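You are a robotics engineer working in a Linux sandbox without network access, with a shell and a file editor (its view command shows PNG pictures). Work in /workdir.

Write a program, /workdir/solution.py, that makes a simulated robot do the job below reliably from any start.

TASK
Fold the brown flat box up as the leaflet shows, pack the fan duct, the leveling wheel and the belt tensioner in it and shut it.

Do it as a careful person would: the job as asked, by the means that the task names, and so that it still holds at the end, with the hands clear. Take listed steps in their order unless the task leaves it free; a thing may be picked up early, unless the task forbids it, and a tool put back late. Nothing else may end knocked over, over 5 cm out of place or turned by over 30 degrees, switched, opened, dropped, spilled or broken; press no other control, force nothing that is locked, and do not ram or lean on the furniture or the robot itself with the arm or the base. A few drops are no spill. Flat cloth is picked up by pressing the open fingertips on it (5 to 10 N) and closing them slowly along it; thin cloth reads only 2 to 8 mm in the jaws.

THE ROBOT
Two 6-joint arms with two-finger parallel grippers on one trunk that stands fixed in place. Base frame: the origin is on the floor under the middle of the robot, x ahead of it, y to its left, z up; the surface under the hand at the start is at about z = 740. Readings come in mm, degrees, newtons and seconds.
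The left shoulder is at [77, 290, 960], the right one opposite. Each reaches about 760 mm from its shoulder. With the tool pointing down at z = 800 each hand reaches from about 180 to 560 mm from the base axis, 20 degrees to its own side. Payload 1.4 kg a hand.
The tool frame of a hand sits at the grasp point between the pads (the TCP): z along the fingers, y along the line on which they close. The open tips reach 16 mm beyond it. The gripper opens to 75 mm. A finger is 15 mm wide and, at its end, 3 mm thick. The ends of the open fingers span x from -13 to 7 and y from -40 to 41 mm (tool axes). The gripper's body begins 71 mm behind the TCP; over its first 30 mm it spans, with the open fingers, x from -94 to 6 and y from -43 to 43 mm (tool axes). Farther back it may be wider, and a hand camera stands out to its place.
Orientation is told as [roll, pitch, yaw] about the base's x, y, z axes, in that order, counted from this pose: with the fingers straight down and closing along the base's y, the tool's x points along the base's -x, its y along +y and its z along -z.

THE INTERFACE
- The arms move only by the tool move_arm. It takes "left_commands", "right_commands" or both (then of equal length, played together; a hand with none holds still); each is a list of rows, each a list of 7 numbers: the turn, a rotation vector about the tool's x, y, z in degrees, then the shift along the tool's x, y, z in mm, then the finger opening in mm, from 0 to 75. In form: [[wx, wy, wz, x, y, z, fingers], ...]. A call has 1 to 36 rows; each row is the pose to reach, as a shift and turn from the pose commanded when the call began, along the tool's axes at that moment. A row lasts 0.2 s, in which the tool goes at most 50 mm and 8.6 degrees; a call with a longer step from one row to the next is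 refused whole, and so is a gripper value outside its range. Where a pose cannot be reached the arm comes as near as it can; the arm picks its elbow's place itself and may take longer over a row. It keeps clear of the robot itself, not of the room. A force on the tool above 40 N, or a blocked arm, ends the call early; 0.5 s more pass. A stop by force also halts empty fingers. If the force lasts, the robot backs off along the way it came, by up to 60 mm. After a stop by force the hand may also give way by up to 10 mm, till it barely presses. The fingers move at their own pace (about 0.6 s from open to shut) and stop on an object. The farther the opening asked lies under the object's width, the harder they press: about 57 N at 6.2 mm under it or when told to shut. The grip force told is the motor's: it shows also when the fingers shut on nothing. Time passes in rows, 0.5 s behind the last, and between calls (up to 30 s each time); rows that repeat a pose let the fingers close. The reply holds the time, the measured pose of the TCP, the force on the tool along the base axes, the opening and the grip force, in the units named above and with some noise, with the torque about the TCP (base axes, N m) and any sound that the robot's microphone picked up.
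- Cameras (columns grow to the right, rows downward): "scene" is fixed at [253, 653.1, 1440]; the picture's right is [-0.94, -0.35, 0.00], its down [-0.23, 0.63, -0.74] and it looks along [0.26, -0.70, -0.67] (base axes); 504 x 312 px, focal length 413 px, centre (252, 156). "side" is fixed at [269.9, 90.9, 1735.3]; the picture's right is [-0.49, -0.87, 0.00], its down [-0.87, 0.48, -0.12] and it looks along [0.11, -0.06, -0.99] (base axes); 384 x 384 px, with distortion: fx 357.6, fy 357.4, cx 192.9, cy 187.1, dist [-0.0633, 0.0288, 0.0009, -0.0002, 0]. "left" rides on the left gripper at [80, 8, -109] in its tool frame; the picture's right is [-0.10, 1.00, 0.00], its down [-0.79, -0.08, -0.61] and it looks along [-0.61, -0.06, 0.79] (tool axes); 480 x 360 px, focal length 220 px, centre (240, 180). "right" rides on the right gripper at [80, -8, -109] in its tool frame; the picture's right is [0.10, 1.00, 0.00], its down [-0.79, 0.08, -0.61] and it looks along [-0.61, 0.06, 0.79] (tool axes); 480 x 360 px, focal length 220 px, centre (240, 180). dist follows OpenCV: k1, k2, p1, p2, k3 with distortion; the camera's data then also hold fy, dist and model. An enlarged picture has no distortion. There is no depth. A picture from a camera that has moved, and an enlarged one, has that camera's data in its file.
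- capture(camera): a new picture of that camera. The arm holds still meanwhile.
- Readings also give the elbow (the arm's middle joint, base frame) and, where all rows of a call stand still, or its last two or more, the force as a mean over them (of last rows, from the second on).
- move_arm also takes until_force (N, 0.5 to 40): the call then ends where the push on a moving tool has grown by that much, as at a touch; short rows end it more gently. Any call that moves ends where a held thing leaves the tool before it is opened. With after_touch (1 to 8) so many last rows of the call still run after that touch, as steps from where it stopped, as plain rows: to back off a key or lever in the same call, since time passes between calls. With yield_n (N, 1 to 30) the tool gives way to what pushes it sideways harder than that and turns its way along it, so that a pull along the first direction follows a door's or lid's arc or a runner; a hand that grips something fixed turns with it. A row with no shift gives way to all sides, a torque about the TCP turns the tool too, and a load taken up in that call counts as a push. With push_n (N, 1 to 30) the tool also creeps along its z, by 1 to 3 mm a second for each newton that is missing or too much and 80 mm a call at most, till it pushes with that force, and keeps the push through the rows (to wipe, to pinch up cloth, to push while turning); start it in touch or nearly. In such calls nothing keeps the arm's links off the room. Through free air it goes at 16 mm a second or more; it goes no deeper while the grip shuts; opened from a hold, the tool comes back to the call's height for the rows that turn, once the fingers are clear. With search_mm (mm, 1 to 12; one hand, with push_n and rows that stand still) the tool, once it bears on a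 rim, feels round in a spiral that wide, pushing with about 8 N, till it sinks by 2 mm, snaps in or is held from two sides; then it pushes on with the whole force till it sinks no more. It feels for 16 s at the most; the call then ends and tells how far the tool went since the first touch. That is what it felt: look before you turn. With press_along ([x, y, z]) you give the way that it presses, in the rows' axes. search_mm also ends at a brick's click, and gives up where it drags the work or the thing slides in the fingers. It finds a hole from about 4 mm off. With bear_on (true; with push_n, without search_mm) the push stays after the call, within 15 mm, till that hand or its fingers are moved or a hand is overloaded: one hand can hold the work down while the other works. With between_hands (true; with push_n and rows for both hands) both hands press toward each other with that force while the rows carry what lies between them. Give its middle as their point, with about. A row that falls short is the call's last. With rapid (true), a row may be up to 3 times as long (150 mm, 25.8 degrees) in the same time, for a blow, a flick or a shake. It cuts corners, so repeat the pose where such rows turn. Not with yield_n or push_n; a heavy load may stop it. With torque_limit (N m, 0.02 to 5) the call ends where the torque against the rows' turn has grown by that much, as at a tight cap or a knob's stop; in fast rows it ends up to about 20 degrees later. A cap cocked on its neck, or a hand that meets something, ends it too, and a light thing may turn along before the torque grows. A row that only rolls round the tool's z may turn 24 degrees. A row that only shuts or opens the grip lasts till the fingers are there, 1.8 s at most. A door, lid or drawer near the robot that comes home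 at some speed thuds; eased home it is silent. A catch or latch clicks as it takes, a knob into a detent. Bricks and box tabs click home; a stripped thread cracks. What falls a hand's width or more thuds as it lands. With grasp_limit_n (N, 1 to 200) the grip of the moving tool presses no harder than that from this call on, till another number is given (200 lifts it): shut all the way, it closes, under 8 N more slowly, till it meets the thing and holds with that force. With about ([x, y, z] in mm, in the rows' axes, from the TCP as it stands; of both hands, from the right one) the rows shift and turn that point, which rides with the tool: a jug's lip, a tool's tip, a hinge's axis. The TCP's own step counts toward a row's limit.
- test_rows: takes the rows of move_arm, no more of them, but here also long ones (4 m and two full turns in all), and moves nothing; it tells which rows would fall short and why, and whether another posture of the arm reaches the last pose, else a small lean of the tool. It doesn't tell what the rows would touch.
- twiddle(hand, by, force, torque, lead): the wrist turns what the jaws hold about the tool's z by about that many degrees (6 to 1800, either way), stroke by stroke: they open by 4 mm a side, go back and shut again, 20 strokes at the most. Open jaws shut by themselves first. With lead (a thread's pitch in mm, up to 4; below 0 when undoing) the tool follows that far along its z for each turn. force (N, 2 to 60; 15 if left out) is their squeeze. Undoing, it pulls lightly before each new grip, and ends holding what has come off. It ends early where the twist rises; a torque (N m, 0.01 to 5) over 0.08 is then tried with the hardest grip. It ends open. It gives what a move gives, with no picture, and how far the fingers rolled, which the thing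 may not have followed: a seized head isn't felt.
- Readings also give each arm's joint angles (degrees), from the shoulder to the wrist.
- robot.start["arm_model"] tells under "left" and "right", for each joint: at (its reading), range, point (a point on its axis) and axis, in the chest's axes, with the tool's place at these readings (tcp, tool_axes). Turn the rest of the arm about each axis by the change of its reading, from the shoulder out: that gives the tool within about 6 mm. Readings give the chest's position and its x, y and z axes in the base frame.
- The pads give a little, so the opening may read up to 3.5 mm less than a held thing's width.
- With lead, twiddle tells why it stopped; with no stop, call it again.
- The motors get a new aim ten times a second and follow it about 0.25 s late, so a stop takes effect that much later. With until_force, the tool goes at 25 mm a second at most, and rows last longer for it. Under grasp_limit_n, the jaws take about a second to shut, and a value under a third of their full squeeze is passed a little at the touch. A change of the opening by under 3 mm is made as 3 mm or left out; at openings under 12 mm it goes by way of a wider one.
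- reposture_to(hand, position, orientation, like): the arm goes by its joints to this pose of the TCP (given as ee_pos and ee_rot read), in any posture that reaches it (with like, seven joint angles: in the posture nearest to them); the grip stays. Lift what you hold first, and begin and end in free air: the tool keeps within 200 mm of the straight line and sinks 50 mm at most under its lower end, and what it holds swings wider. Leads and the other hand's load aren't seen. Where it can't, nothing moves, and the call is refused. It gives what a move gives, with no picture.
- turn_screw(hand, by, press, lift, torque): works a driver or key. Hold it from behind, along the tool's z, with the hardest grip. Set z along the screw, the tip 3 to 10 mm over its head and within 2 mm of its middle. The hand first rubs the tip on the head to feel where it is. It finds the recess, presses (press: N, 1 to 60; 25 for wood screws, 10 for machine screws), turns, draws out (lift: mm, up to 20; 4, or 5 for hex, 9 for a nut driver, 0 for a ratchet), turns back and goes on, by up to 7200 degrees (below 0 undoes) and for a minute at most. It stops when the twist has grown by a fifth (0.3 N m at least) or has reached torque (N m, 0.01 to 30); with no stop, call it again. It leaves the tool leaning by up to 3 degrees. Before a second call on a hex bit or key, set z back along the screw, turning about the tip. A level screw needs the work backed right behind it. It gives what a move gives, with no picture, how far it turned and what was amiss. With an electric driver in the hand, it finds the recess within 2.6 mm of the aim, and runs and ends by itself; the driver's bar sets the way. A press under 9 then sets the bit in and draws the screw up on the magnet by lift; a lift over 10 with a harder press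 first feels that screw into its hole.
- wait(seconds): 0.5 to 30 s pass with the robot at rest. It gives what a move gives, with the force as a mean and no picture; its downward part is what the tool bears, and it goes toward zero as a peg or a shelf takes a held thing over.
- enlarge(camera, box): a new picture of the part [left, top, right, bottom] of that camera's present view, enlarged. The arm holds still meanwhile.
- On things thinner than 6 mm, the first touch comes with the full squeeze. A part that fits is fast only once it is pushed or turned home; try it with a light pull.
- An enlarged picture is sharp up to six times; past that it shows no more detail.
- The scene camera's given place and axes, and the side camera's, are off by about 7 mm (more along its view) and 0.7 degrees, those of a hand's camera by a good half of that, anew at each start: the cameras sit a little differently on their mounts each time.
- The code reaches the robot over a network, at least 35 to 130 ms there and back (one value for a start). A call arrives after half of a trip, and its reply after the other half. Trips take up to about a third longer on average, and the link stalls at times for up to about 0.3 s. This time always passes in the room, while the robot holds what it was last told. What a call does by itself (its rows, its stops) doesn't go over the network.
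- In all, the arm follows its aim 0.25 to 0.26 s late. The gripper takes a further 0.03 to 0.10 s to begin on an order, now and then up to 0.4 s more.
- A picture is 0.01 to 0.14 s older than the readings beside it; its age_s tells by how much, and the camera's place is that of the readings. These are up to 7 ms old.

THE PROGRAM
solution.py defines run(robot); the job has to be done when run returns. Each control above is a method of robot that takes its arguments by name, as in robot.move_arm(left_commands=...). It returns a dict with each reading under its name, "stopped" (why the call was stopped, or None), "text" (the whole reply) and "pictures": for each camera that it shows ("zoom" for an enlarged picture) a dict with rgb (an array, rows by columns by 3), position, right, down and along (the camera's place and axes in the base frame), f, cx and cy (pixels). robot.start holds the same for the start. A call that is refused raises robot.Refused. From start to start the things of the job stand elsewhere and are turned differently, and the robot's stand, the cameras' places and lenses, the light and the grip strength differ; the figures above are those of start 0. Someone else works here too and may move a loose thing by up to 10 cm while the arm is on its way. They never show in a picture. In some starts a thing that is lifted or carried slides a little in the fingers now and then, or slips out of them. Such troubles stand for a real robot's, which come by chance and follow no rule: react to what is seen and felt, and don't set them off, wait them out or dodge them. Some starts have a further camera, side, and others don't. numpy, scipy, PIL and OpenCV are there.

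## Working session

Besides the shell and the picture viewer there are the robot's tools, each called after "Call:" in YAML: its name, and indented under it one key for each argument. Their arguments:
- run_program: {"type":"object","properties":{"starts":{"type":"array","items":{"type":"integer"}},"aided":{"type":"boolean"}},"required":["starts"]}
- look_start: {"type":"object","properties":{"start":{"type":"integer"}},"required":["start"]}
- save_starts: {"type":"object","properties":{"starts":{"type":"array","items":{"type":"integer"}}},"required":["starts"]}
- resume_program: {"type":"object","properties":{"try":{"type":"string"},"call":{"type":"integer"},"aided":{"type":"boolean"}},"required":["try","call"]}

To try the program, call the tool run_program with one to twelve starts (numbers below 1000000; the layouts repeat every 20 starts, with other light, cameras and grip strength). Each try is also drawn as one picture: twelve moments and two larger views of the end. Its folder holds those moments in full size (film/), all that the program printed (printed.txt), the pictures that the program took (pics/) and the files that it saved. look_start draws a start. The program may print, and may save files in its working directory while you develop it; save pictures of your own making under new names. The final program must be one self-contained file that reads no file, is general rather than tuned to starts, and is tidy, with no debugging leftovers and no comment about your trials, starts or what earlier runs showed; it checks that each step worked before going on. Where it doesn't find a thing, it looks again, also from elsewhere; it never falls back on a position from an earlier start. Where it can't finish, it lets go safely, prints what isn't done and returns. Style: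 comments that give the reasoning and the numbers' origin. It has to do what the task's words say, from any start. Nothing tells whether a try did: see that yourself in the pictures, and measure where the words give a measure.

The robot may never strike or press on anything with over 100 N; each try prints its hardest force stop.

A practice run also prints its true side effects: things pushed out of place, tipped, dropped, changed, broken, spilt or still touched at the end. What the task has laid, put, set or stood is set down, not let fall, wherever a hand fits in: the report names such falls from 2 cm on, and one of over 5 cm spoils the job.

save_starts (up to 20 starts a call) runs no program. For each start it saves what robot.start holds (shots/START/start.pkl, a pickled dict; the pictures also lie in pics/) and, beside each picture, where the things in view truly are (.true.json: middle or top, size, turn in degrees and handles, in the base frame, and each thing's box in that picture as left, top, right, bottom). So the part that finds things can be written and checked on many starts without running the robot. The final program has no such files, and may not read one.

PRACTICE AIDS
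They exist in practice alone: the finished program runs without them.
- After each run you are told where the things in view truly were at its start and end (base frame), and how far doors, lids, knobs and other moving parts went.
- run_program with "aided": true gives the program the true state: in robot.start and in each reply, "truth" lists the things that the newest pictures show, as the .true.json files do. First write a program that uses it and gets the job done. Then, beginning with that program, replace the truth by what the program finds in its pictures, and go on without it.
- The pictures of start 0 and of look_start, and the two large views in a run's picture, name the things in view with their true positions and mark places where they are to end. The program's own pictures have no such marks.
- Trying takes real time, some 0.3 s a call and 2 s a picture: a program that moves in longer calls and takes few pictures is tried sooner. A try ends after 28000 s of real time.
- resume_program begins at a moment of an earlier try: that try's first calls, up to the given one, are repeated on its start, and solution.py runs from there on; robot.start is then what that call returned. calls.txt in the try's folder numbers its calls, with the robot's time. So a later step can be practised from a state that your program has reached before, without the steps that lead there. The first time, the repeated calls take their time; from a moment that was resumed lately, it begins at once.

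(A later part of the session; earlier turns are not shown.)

```bash
cd /workdir && cat src/a_geo.py src/b_arm.py src/c_box.py
```

```text
import re
from collections import namedtuple
from contextlib import suppress
from functools import partial

import cv2
import numpy as np
from scipy.optimize import least_squares
from scipy.spatial import ConvexHull
from scipy.spatial.transform import Rotation

X, Y, Z = np.eye(3)
DOWN = np.diag([-1.0, 1.0, -1.0])       # the tool's axes with the fingers straight down
HANDS = ('left', 'right')
OTHER = {'left': 'right', 'right': 'left'}
SIDE = {'left': 1, 'right': -1}
TABLE = 740.0
TIP = 16.0                              # the fingertips lie this far beyond the TCP


class Snag(Exception):
    """A move was cut short or a thing was not where it should be: let go, look and try again."""


class Trouble(Exception):
    """A step did not work, and trying again did not help."""


# ---------------------------------------------------------------- geometry

def unit(v):
    v = np.asarray(v, float)
    return v / np.linalg.norm(v)


def cos_sin(deg):
    return np.cos(np.radians(deg)), np.sin(np.radians(deg))


def turn(vector):
    """Rotation matrix of a rotation vector in degrees."""
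    return cv2.Rodrigues(np.radians(np.asarray(vector, float)))[0]


def rot(axis, deg):
    return turn(unit(axis) * deg)


def turn_of(R):
    """Rotation vector, in degrees, of a rotation matrix."""
    return np.degrees(Rotation.from_matrix(R).as_rotvec())


def pose(p=(0, 0, 0), R=np.eye(3)):
    T = np.eye(4)
    T[:3, :3], T[:3, 3] = R, p
    return T


def inv(T):
    return pose(-T[:3, :3].T @ T[:3, 3], T[:3, :3].T)


def apply(T, p):
    return np.asarray(p, float) @ T[:3, :3].T + T[:3, 3]


def blend(A, B, s):
    return pose(A[:3, 3] + s * (B[:3, 3] - A[:3, 3]), A[:3, :3] @ turn(s * turn_of(A[:3, :3].T @ B[:3, :3])))


def frame(z, x):
    z = unit(z)
    x = unit(np.asarray(x, float) - z * np.dot(x, z))
    return np.column_stack([x, np.cross(z, x), z])


def on_table(x, y, yaw):
    return pose([x, y, TABLE], rot(Z, yaw))


def yaw_of(T):
    return np.degrees(np.arctan2(T[1, 0], T[0, 0]))


def leaning(toward, deg, yaw=0.0):
    """Tool axes: fingers down and turned by yaw, then the wrist tipped toward a level direction."""
    return rot(np.cross(Z, toward), deg) @ rot(Z, yaw) @ DOWN



def apart(A, B):
    """The mm and the degrees between two poses."""
    step = inv(A) @ B
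    return np.array([np.linalg.norm(step[:3, 3]), np.linalg.norm(turn_of(step[:3, :3]))])


def tip_at(tip, R):
    """The tool pose that has the fingertips at this point."""
    return pose(np.asarray(tip, float) - TIP * R[:, 2], R)


def backed(T, mm):
    return T @ pose([0, 0, -mm])


# ---------------------------------------------------------------- the arms

JOINTS = [0, 1, 3, 4, 5, 6]                         # the third joint never moves
STIFFNESS = np.array([75, 75, 75, 13, 12, 12.0])    # N m/rad: measured torque over lag of each joint


class Arm:
    """Kinematics of one arm, and the command that makes its soft joints give a wanted force."""

    def __init__(self, start, hand):
        model = start['arm_model'][hand]
        self.chest = pose(start['chest position'], np.array(start['chest axes']).T)
        self.zero = self.latest = np.array(model['at'])[JOINTS]
        self.range = np.array(model['range'])[JOINTS] + [2, -2]
        self.range[2, 0] = 24       # an elbow straighter than this is not followed
        self.points = np.array(model['point'])[JOINTS]
        self.axes = np.array([unit(model['axis'][j]) for j in JOINTS])
        self.tool = pose(model['tcp'], frame(model['tool_axes'][2], model['tool_axes'][0]))
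        self.shoulder = apply(self.chest, self.points[0])

    def forward(self, q):
        """Tool pose and Jacobian (mm and rad per rad) at the joint angles q."""
        T, points, axes = self.chest, [], []
        for point, axis, angle in zip(self.points, self.axes, q - self.zero):
            points.append(apply(T, point))
            axes.append(T[:3, :3] @ axis)
            R = turn(axis * angle)
            T = T @ pose(point - R @ point, R)
        T = T @ self.tool
        return T, np.vstack([np.cross(axes, T[:3, 3] - np.array(points)).T, np.array(axes).T])

    def solve(self, T, q, lever=200.0):
        """Joint angles for the pose T, starting from q, and by how many mm they miss it (a radian counts as lever)."""
        weight = np.array([1, 1, 1, lever, lever, lever])
        for _ in range(60):
            now, J = self.forward(q)
            error = np.r_[T[:3, 3] - now[:3, 3], np.radians(turn_of(T[:3, :3] @ now[:3, :3].T))] * weight
            J = J * weight[:, None]
            for _ in range(3):      # a joint that would go past its stop is left out, and the others make up for it
                step = np.degrees(np.linalg.solve(J.T @ J + 25 * np.eye(6), J.T @ error))
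                J[:, np.where(step < 0, q <= self.range[:, 0], q >= self.range[:, 1])] = 0
            if np.abs(step).max() < 0.01:
                break
            q = np.clip(q + step * min(1, 20 / np.abs(step).max()), self.range[:, 0], self.range[:, 1])
        return q, np.linalg.norm(error)

    def nearest(self, T, q):
        """Like solve; but out of reach the tool leans rather than misses its place."""
        q, miss = self.solve(T, q)
        return (self.solve(T, q, 40.0)[0] if miss > 0.3 else q), miss

    def posture(self, T):
        """Elbow-up joint angles for the pose T, or for the nearest pose that they allow."""
        found = [self.nearest(T, self.latest)]
        if found[0][1] > 0.3:
            wrist = apply(T, [-44, 0, -200]) - self.shoulder
            heading = -np.degrees(np.arctan2(wrist[1], wrist[0]))
            found += [self.nearest(T, np.array([heading, 20, 88, 70, 90, roll])) for roll in (70, -70)]
        self.latest = min(found, key=lambda one: round(one[1] / 3))[0]
        return self.latest

    def sway(self, q):
        """Shift (mm) and turn (degrees) of the tool for each of its errors.

        They are: a degree in each joint, a mm along each axis at the arm's foot, and a mm and a degree
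        along each axis at the tool.
        """
        J = self.forward(q)[1]
        return np.c_[np.r_[np.radians(J[:3]), J[3:]], np.eye(6, 3), np.eye(6)]

    def pushing(self, T, force):
        """The pose to command so that the tool rests at T while its tips push with this force."""
        q = self.posture(T)
        torque = self.forward(q)[1].T @ np.r_[force, np.cross(TIP * T[:3, 2], force)] / 1000
        return self.forward(q + np.degrees(torque / STIFFNESS))[0]


class Hands:
    """Moves both hands through absolute poses and keeps the last readings."""

    def __init__(self, robot):
        self.robot, self.last = robot, robot.start
        self.arm = {h: Arm(robot.start, h) for h in HANDS}
        self.command = {h: (self.read(h), self.gap(h)) for h in HANDS}
        self.clicks = 0

    def read(self, hand):
        roll, pitch, yaw = self.last[hand + '_ee_rot']
        return pose(self.last[hand + '_ee_pos'], rot(Z, yaw) @ rot(Y, pitch) @ rot(X, roll) @ DOWN)

    def joints(self, hand):
        return np.array(self.last[hand + '_joint angles'])[JOINTS]

    def gap(self, hand):
        return self.last[hand + '_finger_gap']

    def keep(self, reply):
        self.last = reply
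        self.clicks += str(reply.get('heard')).count('click')

    def wait(self, seconds):
        self.keep(self.robot.wait(seconds=seconds))

    def go(self, paths, mm=30.0, deg=7.0, rest=0, resumes=4, **options):
        """Play {hand: [(pose, opening), ...]} together in rows of at most mm and deg, then rest for some rows."""
        rows = self.in_steps(paths, mm, deg)
        rows = self.in_steps({h: self.within_reach(h, r) for h, r in rows.items()}, 49, 8.4)
        rows = {h: r + r[-1:] * rest for h, r in rows.items()}
        for first in range(0, max(map(len, rows.values())), 36):
            part = {h: r[first:first + 36] for h, r in rows.items()}
            commands = {h + '_commands': [self.row(h, *row) for row in r] for h, r in part.items()}
            self.keep(self.robot.move_arm(**commands, **options))
            self.command.update({h: r[-1] for h, r in part.items()})
            stopped = self.last['stopped'] or ''
            if not stopped and not any('out of reach' in key for key in self.last):
                continue
            # A stop makes the measured poses the commanded ones, for both hands.
            ahead = {h: [self.command[h]] for h in HANDS}
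            self.command.update({h: (self.read(h), self.command[h][1]) for h in (HANDS if stopped else paths)})
            if not resumes or 'left the tool' not in stopped:
                raise Snag(stopped or 'a pose is out of reach')
            # Card that slides off a finger gives this stop, too. The look after the step tells what came of it.
            row = first + int(re.search(r'row (\d+)', stopped).group(1)) - 1
            ahead.update({h: r[min(row, len(r) - 1):] for h, r in rows.items()})
            return self.go(ahead, mm, deg, 0, resumes - 1, **options)

    def in_steps(self, paths, mm, deg):
        """The paths cut into rows of at most mm and deg, equally many for each hand."""
        count = max(map(len, paths.values()))
        paths = {h: [self.command[h]] + p + p[-1:] * (count - len(p)) for h, p in paths.items()}
        rows = {h: [] for h in paths}
        for i in range(count):
            n = max(1, *(int(np.ceil(max(apart(p[i][0], p[i + 1][0]) / [mm, deg]))) for p in paths.values()))
            for h, p in paths.items():
                (A, a), (B, b) = p[i:i + 2]
                rows[h] += [(blend(A, B, k / n), a + (b - a) * k / n) for k in range(1, n + 1)]
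        return rows

    def within_reach(self, hand, rows):
        """The rows, each moved to the nearest pose that the joints allow, so that none falls short."""
        arm, q, out = self.arm[hand], self.joints(hand), []
        for T, gap in rows:
            q, miss = arm.nearest(T, q)
            out.append((arm.forward(q)[0] if miss > 0.3 else T, gap))
        return out

    def row(self, hand, T, gap):
        step = inv(self.command[hand][0]) @ T
        return [float(v) for v in (*turn_of(step[:3, :3]), *step[:3, 3], np.clip(gap, 0, 75))]

    def way_to(self, hand, goal, level):
        """A way up to this level, across and down to the goal. It is even in the joints, so the wrist unwinds."""
        def raised(T):
            return pose([*T[:2, 3], max(T[2, 3], level)], T[:3, :3])
        arm, (start, gap) = self.arm[hand], self.command[hand]
        if all(apart(start, goal[0]) < [45, 25]):
            return [goal]
        first, last = arm.solve(start, self.joints(hand))[0], arm.posture(goal[0])
        across = [(raised(arm.forward(first + s * (last - first))[0]), gap + s * (goal[1] - gap))
                  for s in np.linspace(0, 1, 7)[1:-1]]
        return [(raised(start), gap)] + across + [goal]


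# ---------------------------------------------------------------- the box
# Box frame: origin on the table under the middle of the bottom, x toward the lid, z up.
# The outlines (mm) were measured in close pictures of the flat blank.

CARD = 3.0
SCOOP = 7.0         # height of a fingertip that slips under a raised edge; any lower, it may jam on the table


def both_halves(half):
    return half + [(x, -y) for x, y in half[::-1]]


def blank():
    """name: (parent, point on the crease, direction from the crease to the free edge, outline)."""
    panels = {
        'bottom': (None, (0, 0), (1, 0), both_halves([(-66.5, 81.5), (66.5, 81.5)])),
        'front wall': ('bottom', (-66.5, 0), (-1, 0), both_halves([(-109.7, 83), (-66.5, 83)])),
        'wall top': ('front wall', (-109.7, 0), (-1, 0), both_halves([(-116.2, 79), (-109.7, 79)])),
        'inner wall': ('wall top', (-116.2, 0), (-1, 0), both_halves(
            [(-158, 28), (-160.5, 28), (-160.5, 61), (-158, 61), (-158, 77), (-116.2, 79)])),
        'back wall': ('bottom', (66.5, 0), (1, 0), both_halves([(66.5, 81.5), (110, 81.5)])),
        'lid': ('back wall', (110, 0), (1, 0), both_halves([(110, 77), (233, 77)])),
        'lid flap': ('lid', (233, 0), (1, 0), both_halves([(233, 71.5), (268, 60)])),
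    }
    for hand, s in zip(HANDS, (1, -1)):
        def mirrored(*points):
            return [(x, s * y) for x, y in points][::s]
        side = hand + ' side'
        panels[side] = ('bottom', (0, s * 81.5), (0, s), mirrored((-63, 81.5), (-63, 125), (63.3, 125), (63.3, 81.5)))
        panels[hand + ' front ear'] = (side, (-63, s * 104), (-1, 0), mirrored(
            (-119.5, 85), (-119.5, 113), (-101.5, 123), (-63, 123), (-63, 85)))
        panels[hand + ' back ear'] = (side, (63.3, s * 104), (1, 0), mirrored(
            (63.3, 85), (63.3, 123), (95, 123), (114, 112), (114, 85)))
        panels[hand + ' lid wing'] = ('lid', (171.5, s * 77), (0, s), mirrored(
            (117, 77), (124, 92), (138, 104), (156, 111.5), (213.5, 111.5), (226, 77)))
    return panels


PANELS = blank()
CREASES = [name for name in PANELS if name != 'bottom']


def crease_frame(name):
    """In the flat blank: origin on the crease, x toward the free edge, z out of the inner face."""
    _, point, out, _ = PANELS[name]
    return pose([*point, CARD / 2], frame(Z, [*out, 0]))


CREASE_FRAME = {name: crease_frame(name) for name in PANELS}


def folded(angles):
    """For each panel, the motion from its place in the flat blank to its place at these angles."""
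    motion = {'bottom': np.eye(4)}
    for name in CREASES:
        C = CREASE_FRAME[name]
        motion[name] = motion[PANELS[name][0]] @ C @ pose(R=turn(-Y * angles.get(name, 0.0))) @ inv(C)
    return motion


def panel_frame(name, angles):
    """The crease frame of a panel, carried along to where the panel stands at these angles."""
    return folded(angles)[name] @ CREASE_FRAME[name]




def bending(crease, angles, panel, r, off, moment):
    """A point r along a panel and off behind it, and the force there that gives the crease this moment (N mm)."""
    point = apply(panel_frame(panel, angles), [r, 0, -off])
    C = panel_frame(crease, angles)
    axis, radius = -C[:3, 1], point - C[:3, 3]
    radius -= axis * (radius @ axis)
    return point, moment * np.cross(axis, radius) / (radius @ radius)


def bearing(crease, angles, panel, edge, r, R, moment):
    """Tip, axes and force of a finger that bends a crease from behind a panel, with its tip r along the panel.

    A finger that stands steeper than the panel bears on the panel's edge instead of with its tip.
    """
    P = panel_frame(panel, angles)
    out, _, inward = -R[:, 2] @ P[:3, :3]
    slope = np.clip(inward / max(out, 0.1) + 0.17, 0, 1)        # 0.17 is the finger's own taper
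    force = bending(crease, angles, panel, np.interp(slope, [0, 0.2], [r, edge]), 0, moment)[1]
    force -= P[:3, 0] * np.linalg.norm(force) * slope * 0.6
    tip = apply(P, [r, 0, -4 - (edge - r) * slope])
    tip[2] = max(tip[2], SCOOP)
    return tip, R, force
```

```bash
cd /workdir && cat src/d_eyes.py src/e_parts.py
```

```text
# ---------------------------------------------------------------- seeing the box

SLOTS = [[(-63.5, y), (-58.5, y), (-58.5, y + 35), (-63.5, y + 35)] for y in (27, -62)]
BROWN = 0.45            # log(red/blue) of the card, over that of the table, under any light


def solid(points):
    """The planes (outward normal, offset) of the convex body round these points."""
    return np.unique(ConvexHull(points).equations.round(6), axis=0)


def block(x, y, z):
    return [(a, b, c) for a in x for b in y for c in z]


def hand_solids(gap, margin):
    """Fingers, body, camera and wrist in the tool frame, grown by a margin."""
    fingers = [block((-5, 7), (s * gap / 2, s * (gap / 2 + 3)), (TIP,))
               + block((-50, 7), (s * gap / 2, s * (gap / 2 + 9)), (-14,))
               + block((-95, 7), (s * gap / 2, s * (gap / 2 + 28)), (-58, -72)) for s in (1, -1)]
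    rest = [block((-95, 7), (-52, 52), (-66, -135)), block((0, 100), (-30, 30), (-89, -135)),
            block((-86, -2), (-42, 42), (-135, -290))]
    return [solid(part) - [0, 0, 0, margin] for part in fingers + rest]


def moved(planes, T):
    return planes @ inv(T)


def cast(eye, rays, solids):
    """For each ray and solid, how far along the ray it is met (inf where it is missed)."""
    planes = np.vstack(solids)
    firsts = np.cumsum([0] + [len(s) for s in solids[:-1]])
    slope = rays @ planes[:, :3].T + 1e-9
    t = -(planes[:, :3] @ eye + planes[:, 3]) / slope
    enter = np.maximum.reduceat(np.where(slope < 0, t, 0), firsts, axis=1)
    leave = np.minimum.reduceat(np.where(slope > 0, t, np.inf), firsts, axis=1)
    return np.where(enter < leave, enter, np.inf)


def rim_points():
    """Rows of (panel, x, y, outward x, outward y) every 5 mm along all outlines of the blank."""
    rows = []
    outlines = [(k, PANELS[name][3], 1) for k, name in enumerate(PANELS)] + [(0, slot, -1) for slot in SLOTS]
    for k, outline, outward in outlines:
        corners = np.array(outline, float)
        outward *= np.sign(cv2.contourArea(np.float32(corners), True))
        for a, b in zip(corners, np.roll(corners, -1, 0)):
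            n = int(round(np.linalg.norm(b - a) / 5 - 0.2))
            along = unit(b - a)
            rows += [(k, *(a + (b - a) * (i + 0.5) / n), outward * along[1], -outward * along[0]) for i in range(n)]
    return np.array(rows)


RIM = rim_points()
RIM_PANEL = RIM[:, 0].astype(int)
SOLIDS = [solid([(x, y, z) for x, y in PANELS[name][3] for z in (0, CARD)]) for name in PANELS]


def hangs_on(name, crease):
    return name is not None and (name == crease or hangs_on(PANELS[name][0], crease))


HANGS = np.array([[hangs_on(name, crease) for crease in CREASES] for name in PANELS])


def camera_pose(data):
    return pose(data['position'], frame(data['along'], data['right']))


def table_colour(data):
    """The table's log colour. It fills most of a first picture, and no large thing there is richer in blue."""
    pixels = np.log(cv2.blur(data['rgb'], (5, 5)).reshape(-1, 3) + 6.0)
    return np.median(pixels[pixels[:, 2] > np.percentile(pixels[:, 2], 70)], axis=0)


class Picture:
    """A hand camera's picture in log colours over the table's, and how the hands stood when it was taken."""

    def __init__(self, data, hand, hands, mount, white):
        self.hand, self.rgb = hand, data['rgb']
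        self.f, self.centre = data['f'], np.array([data['cx'], data['cy']]) - 0.5
        self.readings = {h: (camera_pose(data) @ inv(mount) if h == hand else hands.read(h),
                             hands.arm[h].sway(hands.joints(h))) for h in HANDS}
        self.level = np.log(cv2.GaussianBlur(np.float32(self.rgb), (0, 0), 0.6) + 6) - np.float32(white)
        self.light = self.level[..., 1]
        self.brown = self.level[..., 0] - self.level[..., 2]
        self.solids = {h: hand_solids(hands.gap(h), 3 if h == hand else 12) for h in HANDS}
        del self.solids[hand][3:]       # a camera sees neither itself nor its wrist

    def project(self, camera, points):
        p = apply(inv(camera), points)
        return self.centre + self.f * p[..., :2] / np.maximum(p[..., 2:], 1), p[..., 2]

    def rays(self, camera, pixels):
        """Directions through the pixels, of unit length along the camera's axis."""
        return np.c_[(pixels - self.centre) / self.f, np.ones(len(pixels))] @ camera[:3, :3].T

    def ground(self, camera, pixels, height):
        """The points at this height over the table that the pixels show."""
        rays = self.rays(camera, pixels)
        return camera[:3, 3] + rays * (TABLE + height - camera[2, 3]) / np.minimum(rays[:, 2:], -0.01)

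    def holds(self, pixels, margin):
        return ((pixels > margin) & (pixels < np.array(self.light.shape[::-1]) - 1 - margin)).all(-1)


def steps_along(image, pixels, normals, reach):
    """By how much the image falls, from 2 pixels before to 2 pixels after, at each half pixel of each normal."""
    way = np.arange(-reach, reach + 0.25, 0.5)[None, :, None] * normals[:, None]
    profiles = sum(cv2.remap(image, np.float32((pixels + aside * normals[:, ::-1] * [1, -1])[:, None] + way), None,
                             cv2.INTER_LINEAR, borderMode=cv2.BORDER_REPLICATE) for aside in (-2, 0, 2))
    kernel = np.float32([[1, 1, 1, 1, 0, -1, -1, -1, -1]]) / 12
    return cv2.filter2D(profiles, -1, kernel, borderType=cv2.BORDER_REPLICATE)


def edge_offsets(picture, pixels, normals, outline, reach):
    """How far along each normal the nearest fitting edge lies (inf: none within reach).

    The card's outline is a fall in brown; an edge in front of more card is only a change of light.
    """
    if not len(pixels):
        return np.zeros(0)
    brown = steps_along(picture.brown, pixels, normals, reach + 3) / (0.4 * BROWN)
    light = np.abs(steps_along(picture.light, pixels, normals, reach + 3)) / 0.15
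    strength = np.where(outline[:, None], brown, light)
    before, here, after = strength[:, 5:-7], strength[:, 6:-6], strength[:, 7:-5]
    places = np.arange(-reach, reach + 0.25, 0.5) + (after - before) / np.maximum(2 * here - before - after, 1e-6) / 4
    places[(here < 1) | (here < before) | (here <= after)] = np.inf
    return places[np.arange(len(places)), np.abs(places).argmin(1)]


def renewed(belief, indices, values, doubts):
    """A belief (state, covariance) in which these entries start afresh."""
    state, spread = belief[0].copy(), belief[1].copy()
    state[indices] = values
    spread[indices] = spread[:, indices] = 0
    spread[indices, indices] = np.square(doubts)
    return state, spread


Fit = namedtuple('Fit', 'score found share surprise belief')


class Eyes:
    """A Kalman filter on the card's edges in the hand cameras' pictures.

    Its state is the box's place (x, y, yaw), the angle of each crease, and for each hand the errors by which
    it truly lies off its readings (see Arm.sway). So a look also tells how to put a finger where it is meant.
    """
    BOX = np.arange(3)
    ANGLE = {name: 3 + k for k, name in enumerate(CREASES)}
    ERROR = {h: 3 + len(CREASES) + 15 * i + np.arange(15) for i, h in enumerate(HANDS)}

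    def __init__(self, robot, hands):
        self.robot, self.hands = robot, hands
        self.state = np.zeros(self.ERROR['right'][-1] + 1)
        self.spread = np.diag(np.r_[[0.3] * (3 + len(CREASES)), [1, 1, 1.5, 4, 3, 3, 10, 8, 5, *[0.5] * 6] * 2] ** 2)
        self.locked, self.pictures = set(), []
        first = robot.start['pictures']
        self.white = {h: table_colour(first[h]) for h in HANDS}
        self.given_mount = {h: inv(hands.read(h)) @ camera_pose(first[h]) for h in HANDS}
        self.mount = dict(self.given_mount)
        for h in HANDS:
            # Where the hands start, their errors all but cancel at the TCP (to some 4 mm).
            own, shift = np.ix_(self.ERROR[h], self.ERROR[h]), hands.arm[h].sway(hands.joints(h))[:3]
            self.spread[own] = np.linalg.inv(np.linalg.inv(self.spread[own]) + shift.T @ shift / 4 ** 2)

    def box(self):
        return on_table(*self.state[self.BOX])

    def angles(self):
        return {name: self.state[k] for name, k in self.ANGLE.items()}

    def expect(self, indices, values, doubts):
        self.state, self.spread = renewed((self.state, self.spread), indices, values, doubts)

    def lock(self, angles):
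        """These creases keep these angles from now on."""
        self.expect([self.ANGLE[name] for name in angles], list(angles.values()), 1)
        self.locked = set(angles)

    def true(self, hand, reading, state):
        T, sway = reading
        error = sway @ state[self.ERROR[hand]]
        return pose(T[:3, 3] + error[:3], turn(error[3:]) @ T[:3, :3])

    def tool(self, hand):
        """Where the tool truly is."""
        return self.true(hand, (self.hands.read(hand), self.hands.arm[hand].sway(self.hands.joints(hand))), self.state)

    def reading_for(self, hand, T):
        """What the arm must read for the tool to be truly at T."""
        arm, reading = self.hands.arm[hand], T
        for _ in range(2):
            error = arm.sway(arm.posture(reading)) @ self.state[self.ERROR[hand]]
            reading = pose(T[:3, 3] - error[:3], turn(-error[3:]) @ T[:3, :3])
        return reading

    def camera(self, picture, state):
        return self.true(picture.hand, picture.readings[picture.hand], state) @ self.mount[picture.hand]

    def hands_in(self, picture, state):
        return [moved(s, self.true(h, picture.readings[h], state)) for h in HANDS for s in picture.solids[h]]

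    def snap(self, *hands):
        self.pictures = [Picture(self.robot.capture(camera=h)['pictures'][h], h, self.hands, self.given_mount[h],
                                 self.white[h]) for h in hands]
        return self.pictures

    def calibrate(self, hand):
        """Shift the camera on its mount so that the wide open fingertips lie where it shows them.

        This needs a bright background; tells whether it had one.
        """
        picture, mount = self.snap(hand)[0], self.given_mount[hand]
        tips, seen = np.array([[6, s * 39.4, 15.5] for s in (1, -1)]), []
        for left, top in np.int32(picture.project(mount, tips)[0]) - 25:
            window = cv2.resize(picture.rgb[top:top + 50, left:left + 50, 1], None, fx=4, fy=4,
                                interpolation=cv2.INTER_CUBIC)
            dark = window < np.mean(np.percentile(window, (3, 60)))
            labels = cv2.connectedComponents(np.uint8(dark))[1]
            rows, columns = np.nonzero(labels == np.argmax(np.bincount(labels[-1], dark[-1])))
            seen.append([left + (columns[rows < rows.min() + 8].mean() + 0.5) / 4 - 0.5, top + rows.min() / 4 - 0.5])

        def misfit(shift):
            return np.r_[(picture.project(pose(shift) @ mount, tips)[0] - seen).ravel(), shift / 8]
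        found = least_squares(misfit, np.zeros(3))
        if found.cost < 5:
            self.mount[hand] = pose(found.x) @ mount
        return found.cost < 5

    def edges(self, picture, state):
        """The card's edges that the picture should show.

        Gives their pixels and normals, whether they are outline, and how each entry of the state shifts them.
        """
        box, camera = on_table(*state[self.BOX]), self.camera(picture, state)
        motions = np.array([box @ M for M in folded({name: state[k] for name, k in self.ANGLE.items()}).values()])
        M = motions[RIM_PANEL]
        middle = (M[:, :3, :2] @ RIM[:, 1:3, None])[..., 0] + M[:, :3, 3] + M[:, :3, 2] * CARD / 2
        pixels, depth = picture.project(camera, middle)
        keep = picture.holds(pixels, 5) & (depth > 30)
        rim, panel, M, middle = RIM[keep], RIM_PANEL[keep], M[keep], middle[keep]
        outward = (M[:, :3, :2] @ rim[:, 3:, None])[..., 0]
        # The plane through the eye and the edge; its normal points off the card.
        across = np.cross(middle - camera[:3, 3], np.cross(M[:, :3, 2], outward))
        across *= np.sign(np.sum(across * outward, 1, keepdims=True) + 1e-9)
        across /= np.linalg.norm(across @ camera[:3, :2], axis=1, keepdims=True)
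        normals = across @ camera[:3, :2]
        # Of the card's two faces, the one that stands out farther makes the edge.
        points = middle + M[:, :3, 2] * CARD / 2 * np.sign(np.sum(across * M[:, :3, 2], 1, keepdims=True))
        pixels, depth = picture.project(camera, points)
        card = [moved(s, T) for s, T in zip(SOLIDS, motions)]
        met = cast(camera[:3, 3], picture.rays(camera, pixels + 2.5 * normals), card + self.hands_in(picture, state))
        met[np.arange(len(panel)), panel] = np.inf
        behind = met[:, :len(card)].min(1) - depth
        keep = np.isinf(met[:, len(card):]).all(1) & (behind > 10)
        panel, points, across = panel[keep], points[keep], across[keep] * picture.f / depth[keep, None]

        def twist(T):
            return np.radians(np.cross(points - T[:3, 3], across))
        slopes = np.zeros((len(points), len(state)))
        slopes[:, self.BOX] = np.c_[across[:, :2], twist(box)[:, 2]]
        for k, name in enumerate(CREASES):
            C = motions[k + 1] @ CREASE_FRAME[name]
            slopes[:, self.ANGLE[name]] = HANGS[panel, k] * (twist(C) @ -C[:3, 1])
        reading = picture.readings[picture.hand]
        slopes[:, self.ERROR[picture.hand]] = -np.c_[across, twist(self.true(picture.hand, reading, state))] @ reading[1]
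        return pixels[keep], normals[keep], np.isinf(behind[keep]), slopes

    def fit(self, pictures, belief):
        """Gauss-Newton steps from a belief, with a narrowing search (pixels) for the edges."""
        state, prior = belief[0], np.linalg.inv(belief[1])
        for reach in (30, 24, 18, 12, 8, 6, 4, 3, 3):
            weight, pull, hits, kinds = prior.copy(), prior @ (belief[0] - state), [], []
            for picture in pictures:
                pixels, normals, outline, slopes = self.edges(picture, state)
                off = np.minimum(edge_offsets(picture, pixels, normals, outline, reach), 999)
                # Inner edges are easily mistaken for one another, so they count little and only at the end.
                w = np.where(outline, 1, 0.25 * (reach <= 4)) / (1 + (2.5 * off / reach) ** 2) ** 2 / (3 + reach ** 2 / 10)
                weight += (slopes.T * w) @ slopes
                pull += slopes.T @ (w * off)
                hits, kinds = np.r_[hits, np.abs(off) < 2], np.r_[kinds, outline]
            state = state + np.linalg.solve(weight, pull)
        surprise = (state - belief[0]) @ prior @ (state - belief[0])
        score = np.sum(np.where(kinds, 2 * hits - 1, 0.75 * hits - 0.25)) - surprise / 4
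        return Fit(score, hits @ kinds, hits @ kinds / max(kinds.sum(), 1), surprise, (state, np.linalg.inv(weight)))

    def best_fit(self, pictures, belief, cases):
        return max((self.fit(pictures, renewed(belief, [self.ANGLE[name] for name in case], list(case.values()), 8))
                    for case in cases), key=lambda fit: fit.score)

    def search(self, pictures, angles, mm, deg):
        """The places within mm and deg of the last where most card falls on brown and least on the table."""
        motions = np.array(list(folded(angles).values()))[RIM_PANEL[::6]]
        spots = (motions[:, :3, :2] @ (RIM[::6, 1:3] - 8 * RIM[::6, 3:])[..., None])[..., 0] + motions[:, :3, 3]
        steps = np.arange(-mm, mm + 1, 12)
        grid = np.array([(*(self.state[:2] + [a, b]), TABLE) for a in steps for b in steps])
        yaws = self.state[2] + np.arange(-deg, deg, 6)
        votes = np.zeros((len(yaws), len(grid)))
        for picture in pictures:
            card = (picture.brown > BROWN / 2) & (picture.light > -1.2)
            ballot = np.pad(np.where(card, 1, np.where(picture.light > -0.5, -3, 0)), 1)
            camera = self.camera(picture, self.state)
            for k, yaw in enumerate(yaws):
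                pixels = picture.project(camera, grid[:, None] + spots @ rot(Z, yaw).T)[0] + 1.5
                column, row = np.clip(pixels, 0, np.array(ballot.shape[::-1]) - 1).astype(int).transpose(2, 0, 1)
                votes[k] += ballot[row, column].sum(1)
        places = []
        for _ in range(4):
            k, i = np.unravel_index(votes.argmax(), votes.shape)
            places.append([*grid[i, :2], yaws[k]])
            alike = np.abs((yaws - yaws[k] + 180) % 360 - 180) < deg / 4, np.linalg.norm(grid - grid[i], axis=1) < mm / 3
            votes[np.ix_(*alike)] = -np.inf
        return places

    def look(self, hands, cases=({},), slack=1.0, stray=(132, 48)):
        """Take pictures and bring the state up to date; tells whether they show the box.

        cases are the angles that the creases just worked on may have, the likeliest first. slack is how far
        (mm) the box may have slid under the hands, and stray how far (mm, degrees) it is sought if it is gone.
        """
        pictures = self.snap(*hands)
        drift = np.zeros(len(self.state))
        drift[self.BOX] = slack, slack, slack / 2.5
        for name, k in self.ANGLE.items():
            drift[k] = 0 if name in self.locked else 0.2 + 0.015 * abs(self.state[k])     # folded card creeps
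        for h in hands:
            # The errors at the tool come of play and load, and half of them are new at each pose.
            passing = self.ERROR[h][9:]
            self.state[passing] /= 2
            self.spread[passing] /= 2
            self.spread[:, passing] /= 2
            drift[passing] = np.repeat([2.2, 0.45], 3) * (1 + np.linalg.norm(self.hands.last[h + '_force']) / 15)
        self.spread += np.diag(drift ** 2)
        belief = self.state, self.spread
        best = self.best_fit(pictures, belief, cases)
        if best.share < 0.75 or best.found < 25 or best.surprise > 40:
            places = [self.state[self.BOX]] + self.search(pictures, {**self.angles(), **cases[0]}, *stray)
            others = [self.best_fit(pictures, renewed(belief, self.BOX, place, [15, 15, 6]), cases) for place in places]
            other = max(others, key=lambda fit: fit.score)
            best = other if other.score > best.score + 5 else best
        if best.share < 0.6 or best.found < 25:
            return False
        self.state, self.spread = best.belief
        return True


# ---------------------------------------------------------------- seeing the parts
# A part is told by its colour (red and blue are log colours over green), and placed by its shape: the corners,
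# in mm, of the convex body round it, measured in close pictures. It is gripped at `grip`, which is in that frame,
# and is set down in the box at `berth`: clear of the walls by 10 mm and more, where the lid's wings and flap go.

Part = namedtuple('Part', 'colour shape grip berth')
PARTS = {
    'fan duct': Part(lambda red, blue: (red < -0.35) & (blue < 0.3),
                     block((-21.5, 3.3), (-23.3, 23.3), (0, 19)) + block((21.5,), (-13, 13), (0, 19)),
                     (-8, 0), (24, 35, 0)),
    'leveling wheel': Part(lambda red, blue: red > 0.55,
                           [(*(22.5 * np.array(cos_sin(a))), z) for a in range(0, 360, 15) for z in (0, 18)],
                           (0, 0), (22, -33, -30)),
    'belt tensioner': Part(lambda red, blue: (red + blue < -0.3) & (red > -0.14) & (blue < -0.43),
                           block((-12, 12), (-27, 27), (0, 18)),
                           (0, 0), (-24, 0, 0)),
}
COMPASS = np.array([cos_sin(a) for a in range(0, 360, 15)])


def within_work(points):
    """Whether points lie on the part of the table that the arms work on."""
    return (points[..., 0] > 180) & (points[..., 0] < 720) & (np.abs(points[..., 1]) < 420)


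def part_in(eyes, picture, name):
    """The pose of a part's underside, and whether all of it is in view; None if the picture does not show it."""
    part, camera = PARTS[name], eyes.camera(picture, eyes.state)
    mask = part.colour(picture.level[..., 0] - picture.light, picture.level[..., 2] - picture.light)
    mask = cv2.medianBlur(np.uint8(mask & (picture.light > -2.2)), 3)
    count, labels = cv2.connectedComponents(cv2.dilate(mask, np.ones((7, 7))))
    blobs = []
    for k in range(1, count):
        pixels = np.argwhere((labels == k) & (mask > 0))[:, ::-1]
        middle = picture.ground(camera, pixels.mean(0, keepdims=True), 15)[0]
        area = len(pixels) * (picture.project(camera, middle)[1] / picture.f) ** 2
        if within_work(middle) and 200 < area < 4000:       # mm2; the parts show 700 to 2300
            blobs.append((area, pixels, middle))
    if not blobs:
        return None
    _, pixels, middle = max(blobs, key=lambda blob: blob[0])
    # The shape is fitted to how far the blob reaches each way, but for the ways in which it may be cut off.
    reach = pixels @ COMPASS.T
    beyond = pixels[reach.argmax(0)] + 3 * COMPASS
    hidden = np.isfinite(cast(camera[:3, 3], picture.rays(camera, beyond), eyes.hands_in(picture, eyes.state))).any(1)
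    free = picture.holds(beyond, 1) & ~hidden

    def placed(v):
        return pose(v[:3], rot(Z, v[3]))

    def misfit(v):
        shown = picture.project(camera, apply(placed(v), part.shape))[0] @ COMPASS.T
        return np.r_[(shown.max(0) - reach.max(0))[free], (v[:3] - [*middle[:2], TABLE + 3]) / [20, 20, 2]]
    fits = [least_squares(misfit, [*middle[:2], TABLE + 3, yaw], loss='soft_l1') for yaw in range(0, 360, 60)]
    return placed(min(fits, key=lambda fit: fit.cost).x), free.mean() > 0.85


def tray_in(eyes, picture, near):
    """Points (x, y) all over the dark tray round this place, as far as the picture shows it."""
    camera = eyes.camera(picture, eyes.state)
    rows, columns = np.mgrid[2:picture.light.shape[0]:4, 2:picture.light.shape[1]:4]
    pixels = np.c_[columns.ravel(), rows.ravel()]
    points = picture.ground(camera, pixels, 5)[:, :2]
    off = np.linalg.norm(points - near, axis=1)
    dark = (picture.light[rows, columns] < -0.48) & (picture.brown[rows, columns] < BROWN / 2)
    dark = dark.ravel() & (off < 200)
    dark &= np.isinf(cast(camera[:3, 3], picture.rays(camera, pixels), eyes.hands_in(picture, eyes.state))).all(1)
    dark = cv2.morphologyEx(np.uint8(dark).reshape(rows.shape), cv2.MORPH_OPEN, np.ones((3, 3)))
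    labels = cv2.connectedComponents(dark)[1].ravel()
    return points[np.isin(labels, labels[(off < 70) & (labels > 0)])]
```

```bash
cd /workdir && cat src/f_worker.py src/h_run.py src/z_dev.py src/zz_main.py
```

```text
# ---------------------------------------------------------------- working on the box

PARKS = {'left': pose([290, 420, 975], DOWN), 'right': pose([330, -170, 950], DOWN)}
NO_FORCE = (0, 0, 0)

# The room on the table (box frame) that the card and the fingers round it need while the box is flat, while its
# front is folded, and after that. The tray must stay outside it.
FLAT_ROOM = both_halves([(-162, 82), (-120, 127), (-20, 150), (40, 150), (215, 115), (270, 62)])
FRONT_ROOM = both_halves([(-174, 25), (-162, 82), (275, 115)])
BOX_ROOM = both_halves([(-85, 95), (110, 95)])


class Worker:
    """Puts fingers where they are meant to be on the box, moves the box about, looks, and tries again."""

    def __init__(self, robot):
        self.hands = Hands(robot)
        self.eyes = Eyes(robot, self.hands)
        self.go, self.wait, self.angles = self.hands.go, self.hands.wait, self.eyes.angles
        self.cases = [{}]       # the angles that the step under way may leave behind
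        self.held = None        # the left tool's pose on the box while it holds it by a wall
        self.tray = self.first_tray = np.zeros((0, 2))
        self.places = {}        # where each part was last seen

    # ---- hands

    def at(self, hand, T, gap, force=NO_FORCE, box=None):
        """The row that truly brings the tool to the pose T of the box frame, where it pushes with this force."""
        box = self.eyes.box() if box is None else box
        return self.hands.arm[hand].pushing(self.eyes.reading_for(hand, box @ T), box[:3, :3] @ force), gap

    def aim(self, hand, tip, R, force=NO_FORCE, gap=0.0, finger=0):
        """Like at, for a fingertip: that on the tool's +y side (finger=1), the other (-1) or their middle (0)."""
        return self.at(hand, tip_at(tip - R[:, 1] * finger * gap / 2, R), gap, force)

    def tip(self, hand, finger=0):
        return apply(inv(self.eyes.box()) @ self.eyes.tool(hand), [0, finger * self.hands.gap(hand) / 2, TIP])

    def steer(self, hand, legs, gain, trim=NO_FORCE, **options):
        """Play legs of aims (tip, R, force, gap, finger); each makes up for a share of the last one's miss."""
        for leg in legs:
            self.go({hand: [self.aim(hand, np.add(tip, trim), *more) for tip, *more in leg]}, **options)
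            trim = trim + gain * (leg[-1][0] - self.tip(hand, *leg[-1][4:]))
            trim *= 25 / max(np.linalg.norm(trim), 25)
        return trim

    def holder(self, hand, spot, toward, lean, yaw):
        """Rows for a hand that holds the card down with its shut fingers: by height, press and sideways push."""
        def row(z, press=0.0, push=NO_FORCE):
            return self.aim(hand, [*spot, z], leaning(toward, lean, yaw), push - press * Z)
        return row

    @staticmethod
    def landing(holder, press):
        """A holder's way down. The press grows only in touch, for in the air it would throw the soft arm off."""
        return [holder(14), holder(8), holder(4, press / 4)] + [holder(CARD, press * s) for s in (0.5, 0.8, 1)]

    def travel(self, **goals):
        """Take hands to rows through the air, with their tips 45 mm over the highest card."""
        motions = folded(self.angles())
        top = max(apply(motions[name], [(x, y, 0) for x, y in PANELS[name][3]])[:, 2].max() for name in PANELS)
        level = TABLE + max(top, 30) + 45 + TIP
        self.go({h: self.hands.way_to(h, goal, level) for h, goal in goals.items()}, mm=45, deg=8)

    def park(self, hand):
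        if any(apart(self.hands.command[hand][0], PARKS[hand]) > 10):
            self.travel(**{hand: (PARKS[hand], 75)})

    def let_go(self):
        """Open the fingers a little and draw them back along themselves."""
        self.held = None
        for hand in HANDS:
            T, gap = self.hands.read(hand), min(self.hands.gap(hand) + 20, 75)
            with suppress(Snag):
                self.go({hand: [(T, gap), (T, gap), (backed(T, 55), gap)]}, grasp_limit_n=200)

    # ---- eyes

    def look(self, hands=HANDS, slack=1.0):
        if not self.eyes.look(hands, self.cases, slack):
            raise Snag('the box is not where it was')
        self.cases = [{}]

    def approach(self, **aims):
        """Bring hands to the rows that their functions give, and look from there till they are truly there."""
        before = self.eyes.box()
        for _ in range(3):
            goals = {h: aim() for h, aim in aims.items()}
            self.travel(**goals)
            self.look(list(aims))
            if any(apart(before, self.eyes.box()) > [30, 12]):
                raise Snag('the box has moved')
            if all(all(apart(goals[h][0], aim()[0]) < [9, 5]) for h, aim in aims.items()):
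                break

    def find_box(self, stray=(168, 60)):
        """Look for the box from above where it last was, and then from elsewhere."""
        self.park('right')
        x, y = np.clip(self.eyes.box()[:2, 3], [320, 130], [420, 330])
        for dx, dy in ((-40, 0), (-40, 140), (50, -30), (-70, 60)):
            self.travel(left=(pose([x + dx, y + dy, 980], DOWN), 75))
            if self.eyes.look(HANDS, self.cases, 10, stray):
                self.cases = [{}]
                return
        raise Trouble('the box is nowhere to be seen')

    def find_part(self, name):
        """Look for a part in the last pictures, and then from several places along the table."""
        for spot in (None, (330, -170), (400, -60), (300, 20), (380, -300)):
            if spot:
                self.park('left')
                self.travel(right=(pose([*spot, 950], DOWN), 75))
                self.eyes.snap('right')
            for picture in self.eyes.pictures[::-1]:
                found = part_in(self.eyes, picture, name)
                if found:
                    self.places[name] = found[0]
                    return
        raise Trouble(f'the {name} is nowhere to be seen')

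    def survey(self):
        """Calibrate the cameras by the fingertips, and find the blank, the parts and their tray."""
        for hand in HANDS:
            for x, y in ((290, 250), (270, 330), (350, 400), (0, 0)):
                if self.eyes.calibrate(hand) or not x:
                    break
                self.travel(**{hand: (pose([x, SIDE[hand] * y, 950], DOWN), 75)})
        self.eyes.expect(Eyes.BOX, [360, 130, 0], 1)        # the middle of the search, which spans the arms' reach
        self.find_box(stray=(252, 180))
        for name in PARTS:
            self.find_part(name)
        near = np.mean([T[:2, 3] for T in self.places.values()], axis=0)
        self.tray = self.first_tray = np.vstack([near, *(tray_in(self.eyes, p, near) for p in self.eyes.pictures)])

    # ---- moving the box

    def crowded(self, box, room, margin):
        planes = ConvexHull(room).equations
        tray = (self.tray - box[:2, 3]) @ box[:2, :2]
        return ((tray @ planes[:, :2].T + planes[:, 2]).max(1) < margin).any()

    def cleared(self, place, room):
        """This place (x, y, yaw) for the box, moved to the left till the tray is 9 mm outside the room."""
        place = np.array(place, float)
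        while self.crowded(on_table(*place), room, 9):
            place[1] += 3
        return place

    def slide(self, grip, gap, places, room, press=0.0):
        """Slide the box through these places with the left hand, which grips it or presses on it."""
        path, last = [], self.eyes.state[Eyes.BOX]
        for place in places:
            for s in (0.25, 0.5, 0.75, 1):
                step = self.cleared(last + s * (place - last), room)
                way = np.r_[place[:2] - last[:2], 0] @ on_table(*step)[:3, :3]
                friction = 0.5 * press * way / max(np.linalg.norm(way), 20)
                path.append(self.at('left', grip, gap, friction - press * Z, on_table(*step)))
            last = step
        try:
            self.go({'left': path}, mm=20 if press else 25, deg=6, rest=1)
        finally:
            box = self.eyes.tool('left') @ inv(grip)
            self.eyes.expect(Eyes.BOX, [*box[:2, 3], last[2] + yaw_of(inv(on_table(*last)) @ box)], [10, 10, 4])

    def drag(self, place, room):
        """Move the flat blank by pressing both fingertips on its bottom. Far away, the hand leans to reach."""
        far = np.linalg.norm((self.eyes.box()[:3, 3] - self.hands.arm['left'].shoulder)[:2])
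        grip = tip_at([0, 0, CARD], leaning(-X, np.clip((far - 420) / 4, 0, 35)))

        def over(z, press=0.0):
            return self.at('left', pose([0, 0, z]) @ grip, 75, -press * Z)
        self.approach(left=lambda: over(70))
        self.go({'left': [over(8), over(0, 6), over(0, 13)]})
        now = self.eyes.state[Eyes.BOX]
        self.slide(grip, 75, [np.r_[place[:2], np.clip(place[2], now[2] - 60, now[2] + 60)]], room, press=13)
        self.go({'left': [over(0, 8), over(2), over(70)]})
        self.look(['left'])

    def take(self, grip):
        """Grip a wall of the box with the left hand."""
        self.approach(left=lambda: self.at('left', backed(grip, 55), 40))
        self.go({'left': [self.at('left', grip, 40), self.at('left', grip, 0)]}, mm=25, rest=2)
        self.held = grip

    def release(self, slack=3.0):
        grip, self.held = self.held, None
        self.go({'left': [(self.hands.command['left'][0], 30)] * 2 + [self.at('left', backed(grip, 65), 30)]}, mm=25)
        self.look(['left'], slack)

    def carry(self, place, room):
        """Move the box by a side wall, and keep hold of it.

        The wrist turns far enough for the left wall up to a yaw of about 100 degrees, and for the right one
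        from 60 on. A box that turns its lid to the robot goes round by a wide way, so the lid clears the stand.
        """
        yaw = self.eyes.state[2]
        if self.held is None and max(yaw, place[2]) < 100:
            wall = panel_frame('left side', self.angles())
            self.take(tip_at(apply(wall, [24, 0, 0]), leaning(Y, 90 - self.angles()['left side'])))
        elif self.held is None:
            self.take(tip_at([-20, -81.5, 20], leaning(Y, 0, 180)))
        round_about = [np.array(via) for via in ((450, 230, 150), (450, 250, 200))
                       if min(yaw, place[2]) + 10 < via[2] < max(yaw, place[2]) - 10]
        self.slide(self.held, 0, round_about[::1 if place[2] > yaw else -1] + [place], room)

    def clear_away(self):
        """Park the right hand, and see from there where the tray is now."""
        self.park('right')
        self.tray = np.vstack([self.first_tray, tray_in(self.eyes, self.eyes.snap('right')[0], self.first_tray[0])])

    def move_box(self, place, room):
        """See to it that the box lies free at about this place, where both hands reach what comes next."""
        for _ in range(4):
            off = apart(self.eyes.box(), on_table(*self.cleared(place, room)))
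            if self.held is None and all(off < [22, 7]) and not self.crowded(self.eyes.box(), room, 0):
                return
            self.clear_away()
            if self.angles()['left side'] < 60:
                self.drag(self.cleared(place, room), room)
            else:
                self.carry(self.cleared(place, room), room)
                self.release()
        raise Snag('the box does not get to its place')

    def achieve(self, what, done, step, *where):
        """Do a step, with the box where it needs it, till the pictures show that it has worked."""
        lost = False
        for _ in range(5):
            try:
                if lost:
                    self.let_go()
                    self.find_box()
                    lost = False
                if not done():
                    if where:
                        self.move_box(*where)
                    step()
                if done():
                    return
                print(f'{what}: not yet')
            except Snag as snag:
                print(f'{what}: {snag}')
                lost = True
        raise Trouble(f'could not {what}')


def run(robot):
    job = Job(robot)
    try:
        job.survey()
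        for step in job.steps():
            job.achieve(*step)
        print('The box is folded, packed and shut.')
    except (Trouble, Snag, robot.Refused) as trouble:
        print(f'Not done: {trouble}. The steps after it are left undone.')
        job.let_go()
    for hand in HANDS:
        with suppress(Snag, robot.Refused):
            job.park(hand)
import pickle, os
np.set_printoptions(precision=1, suppress=True, linewidth=200)
SHORT={'left side':'LS','right side':'RS','front wall':'FW','wall top':'WT','inner wall':'IW','back wall':'BW','lid':'LID','lid flap':'LF','left front ear':'LFE','right front ear':'RFE','left back ear':'LBE','right back ear':'RBE','left lid wing':'LW','right lid wing':'RW'}
class Spy:
    """dev only: counts calls, logs everything, keeps the truth"""
    def __init__(s, robot):
        s.r, s.start, s.Refused = robot, robot.start, robot.Refused
        s.n, s.log, s.angles, s.box, s.things = 0, [], {}, None, {}
        s.note(robot.start); s.last = robot.start
    def note(s, r):
        s.fresh = []
        for t in r.get('truth') or []:
            s.things[t['name']] = t
            if 'now' in t: s.angles[t['name'][15:]] = t['now']; s.fresh.append(t['name'][15:])
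            if t['name'] == 'brown flat box': s.box = on_table(*t['centre'][:2], t['yaw'] + 90); s.tilt = t['tilt']
    def __getattr__(s, k):
        f = getattr(s.r, k)
        def call(**kw):
            r = f(**kw); s.n += 1; s.note(r)
            if 'left_ee_pos' in r: s.last = r
            s.log.append(dict(n=s.n, call=k, kw=kw, reply=r, last={a: b for a, b in s.last.items() if a not in ('pictures', 'truth', 'text')}))
            for key in r:
                if any(w in key for w in ('sound', 'hear', 'micro', 'left the', 'slip')): print('  ~', s.n, key, r[key])
            return r
        return call
    def short(s):
        if s.box is None: return ''
        return 'box %d %d %d t%d ' % (*s.box[:2, 3], yaw_of(s.box), s.tilt) + ' '.join('%s %.0f' % (SHORT[k], s.angles[k]) for k in SHORT if k in s.fresh and abs(s.angles[k]) > 2.5 and not (s.angles.get('wall top', 0) > 82 and s.angles.get('inner wall', 0) > 85 and SHORT[k] in 'LS RS FW WT IW LFE RFE LBE RBE'.split()))
def run(robot):
    ck = None
    if RESUME:
        ck = pickle.load(open('/workdir/runs/%s/ck_%s.pkl' % RESUME, 'rb'))
        st = dict(ck['start']); st.update({k: v for k, v in robot.start.items() if k != 'pictures'})
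        class R:
            def __getattr__(s, k): return st if k == 'start' else getattr(robot, k)
        spy = Spy(R()); spy.n = ck['n']; spy.angles = ck['angles']; spy.box = ck['box']; spy.tilt = 0
    else: spy = Spy(robot)
    j = Job(spy)
    if ck:
        j.hands.command, j.hands.gap, j.hands.last = ck['command'], ck['gap'], ck['last']
        for k, v in ck['job'].items(): setattr(j, k, v)
    on = not RESUME
    try:
        for name, f in stages(j):
            if RESUME and name == RESUME[1]: on = True
            if not on: continue
            pickle.dump(dict(start=spy.start, n=spy.n, angles=spy.angles, box=spy.box, command=j.hands.command, gap=j.hands.gap, last=j.hands.last,
                job={k: v for k, v in vars(j).items() if k not in ('robot', 'hands', 'eyes')}), open('ck_%s.pkl' % name, 'wb'))
            print('==', name, 'call', spy.n, 't', j.hands.last['time_s'])
            f()
            if name == STOP: break
    except Trouble as e:
        print('TROUBLE', e, spy.short())
    finally:
        pickle.dump(spy.log, open('log.pkl', 'wb'))
        print('.' * 3000 if QUIET else '')
```

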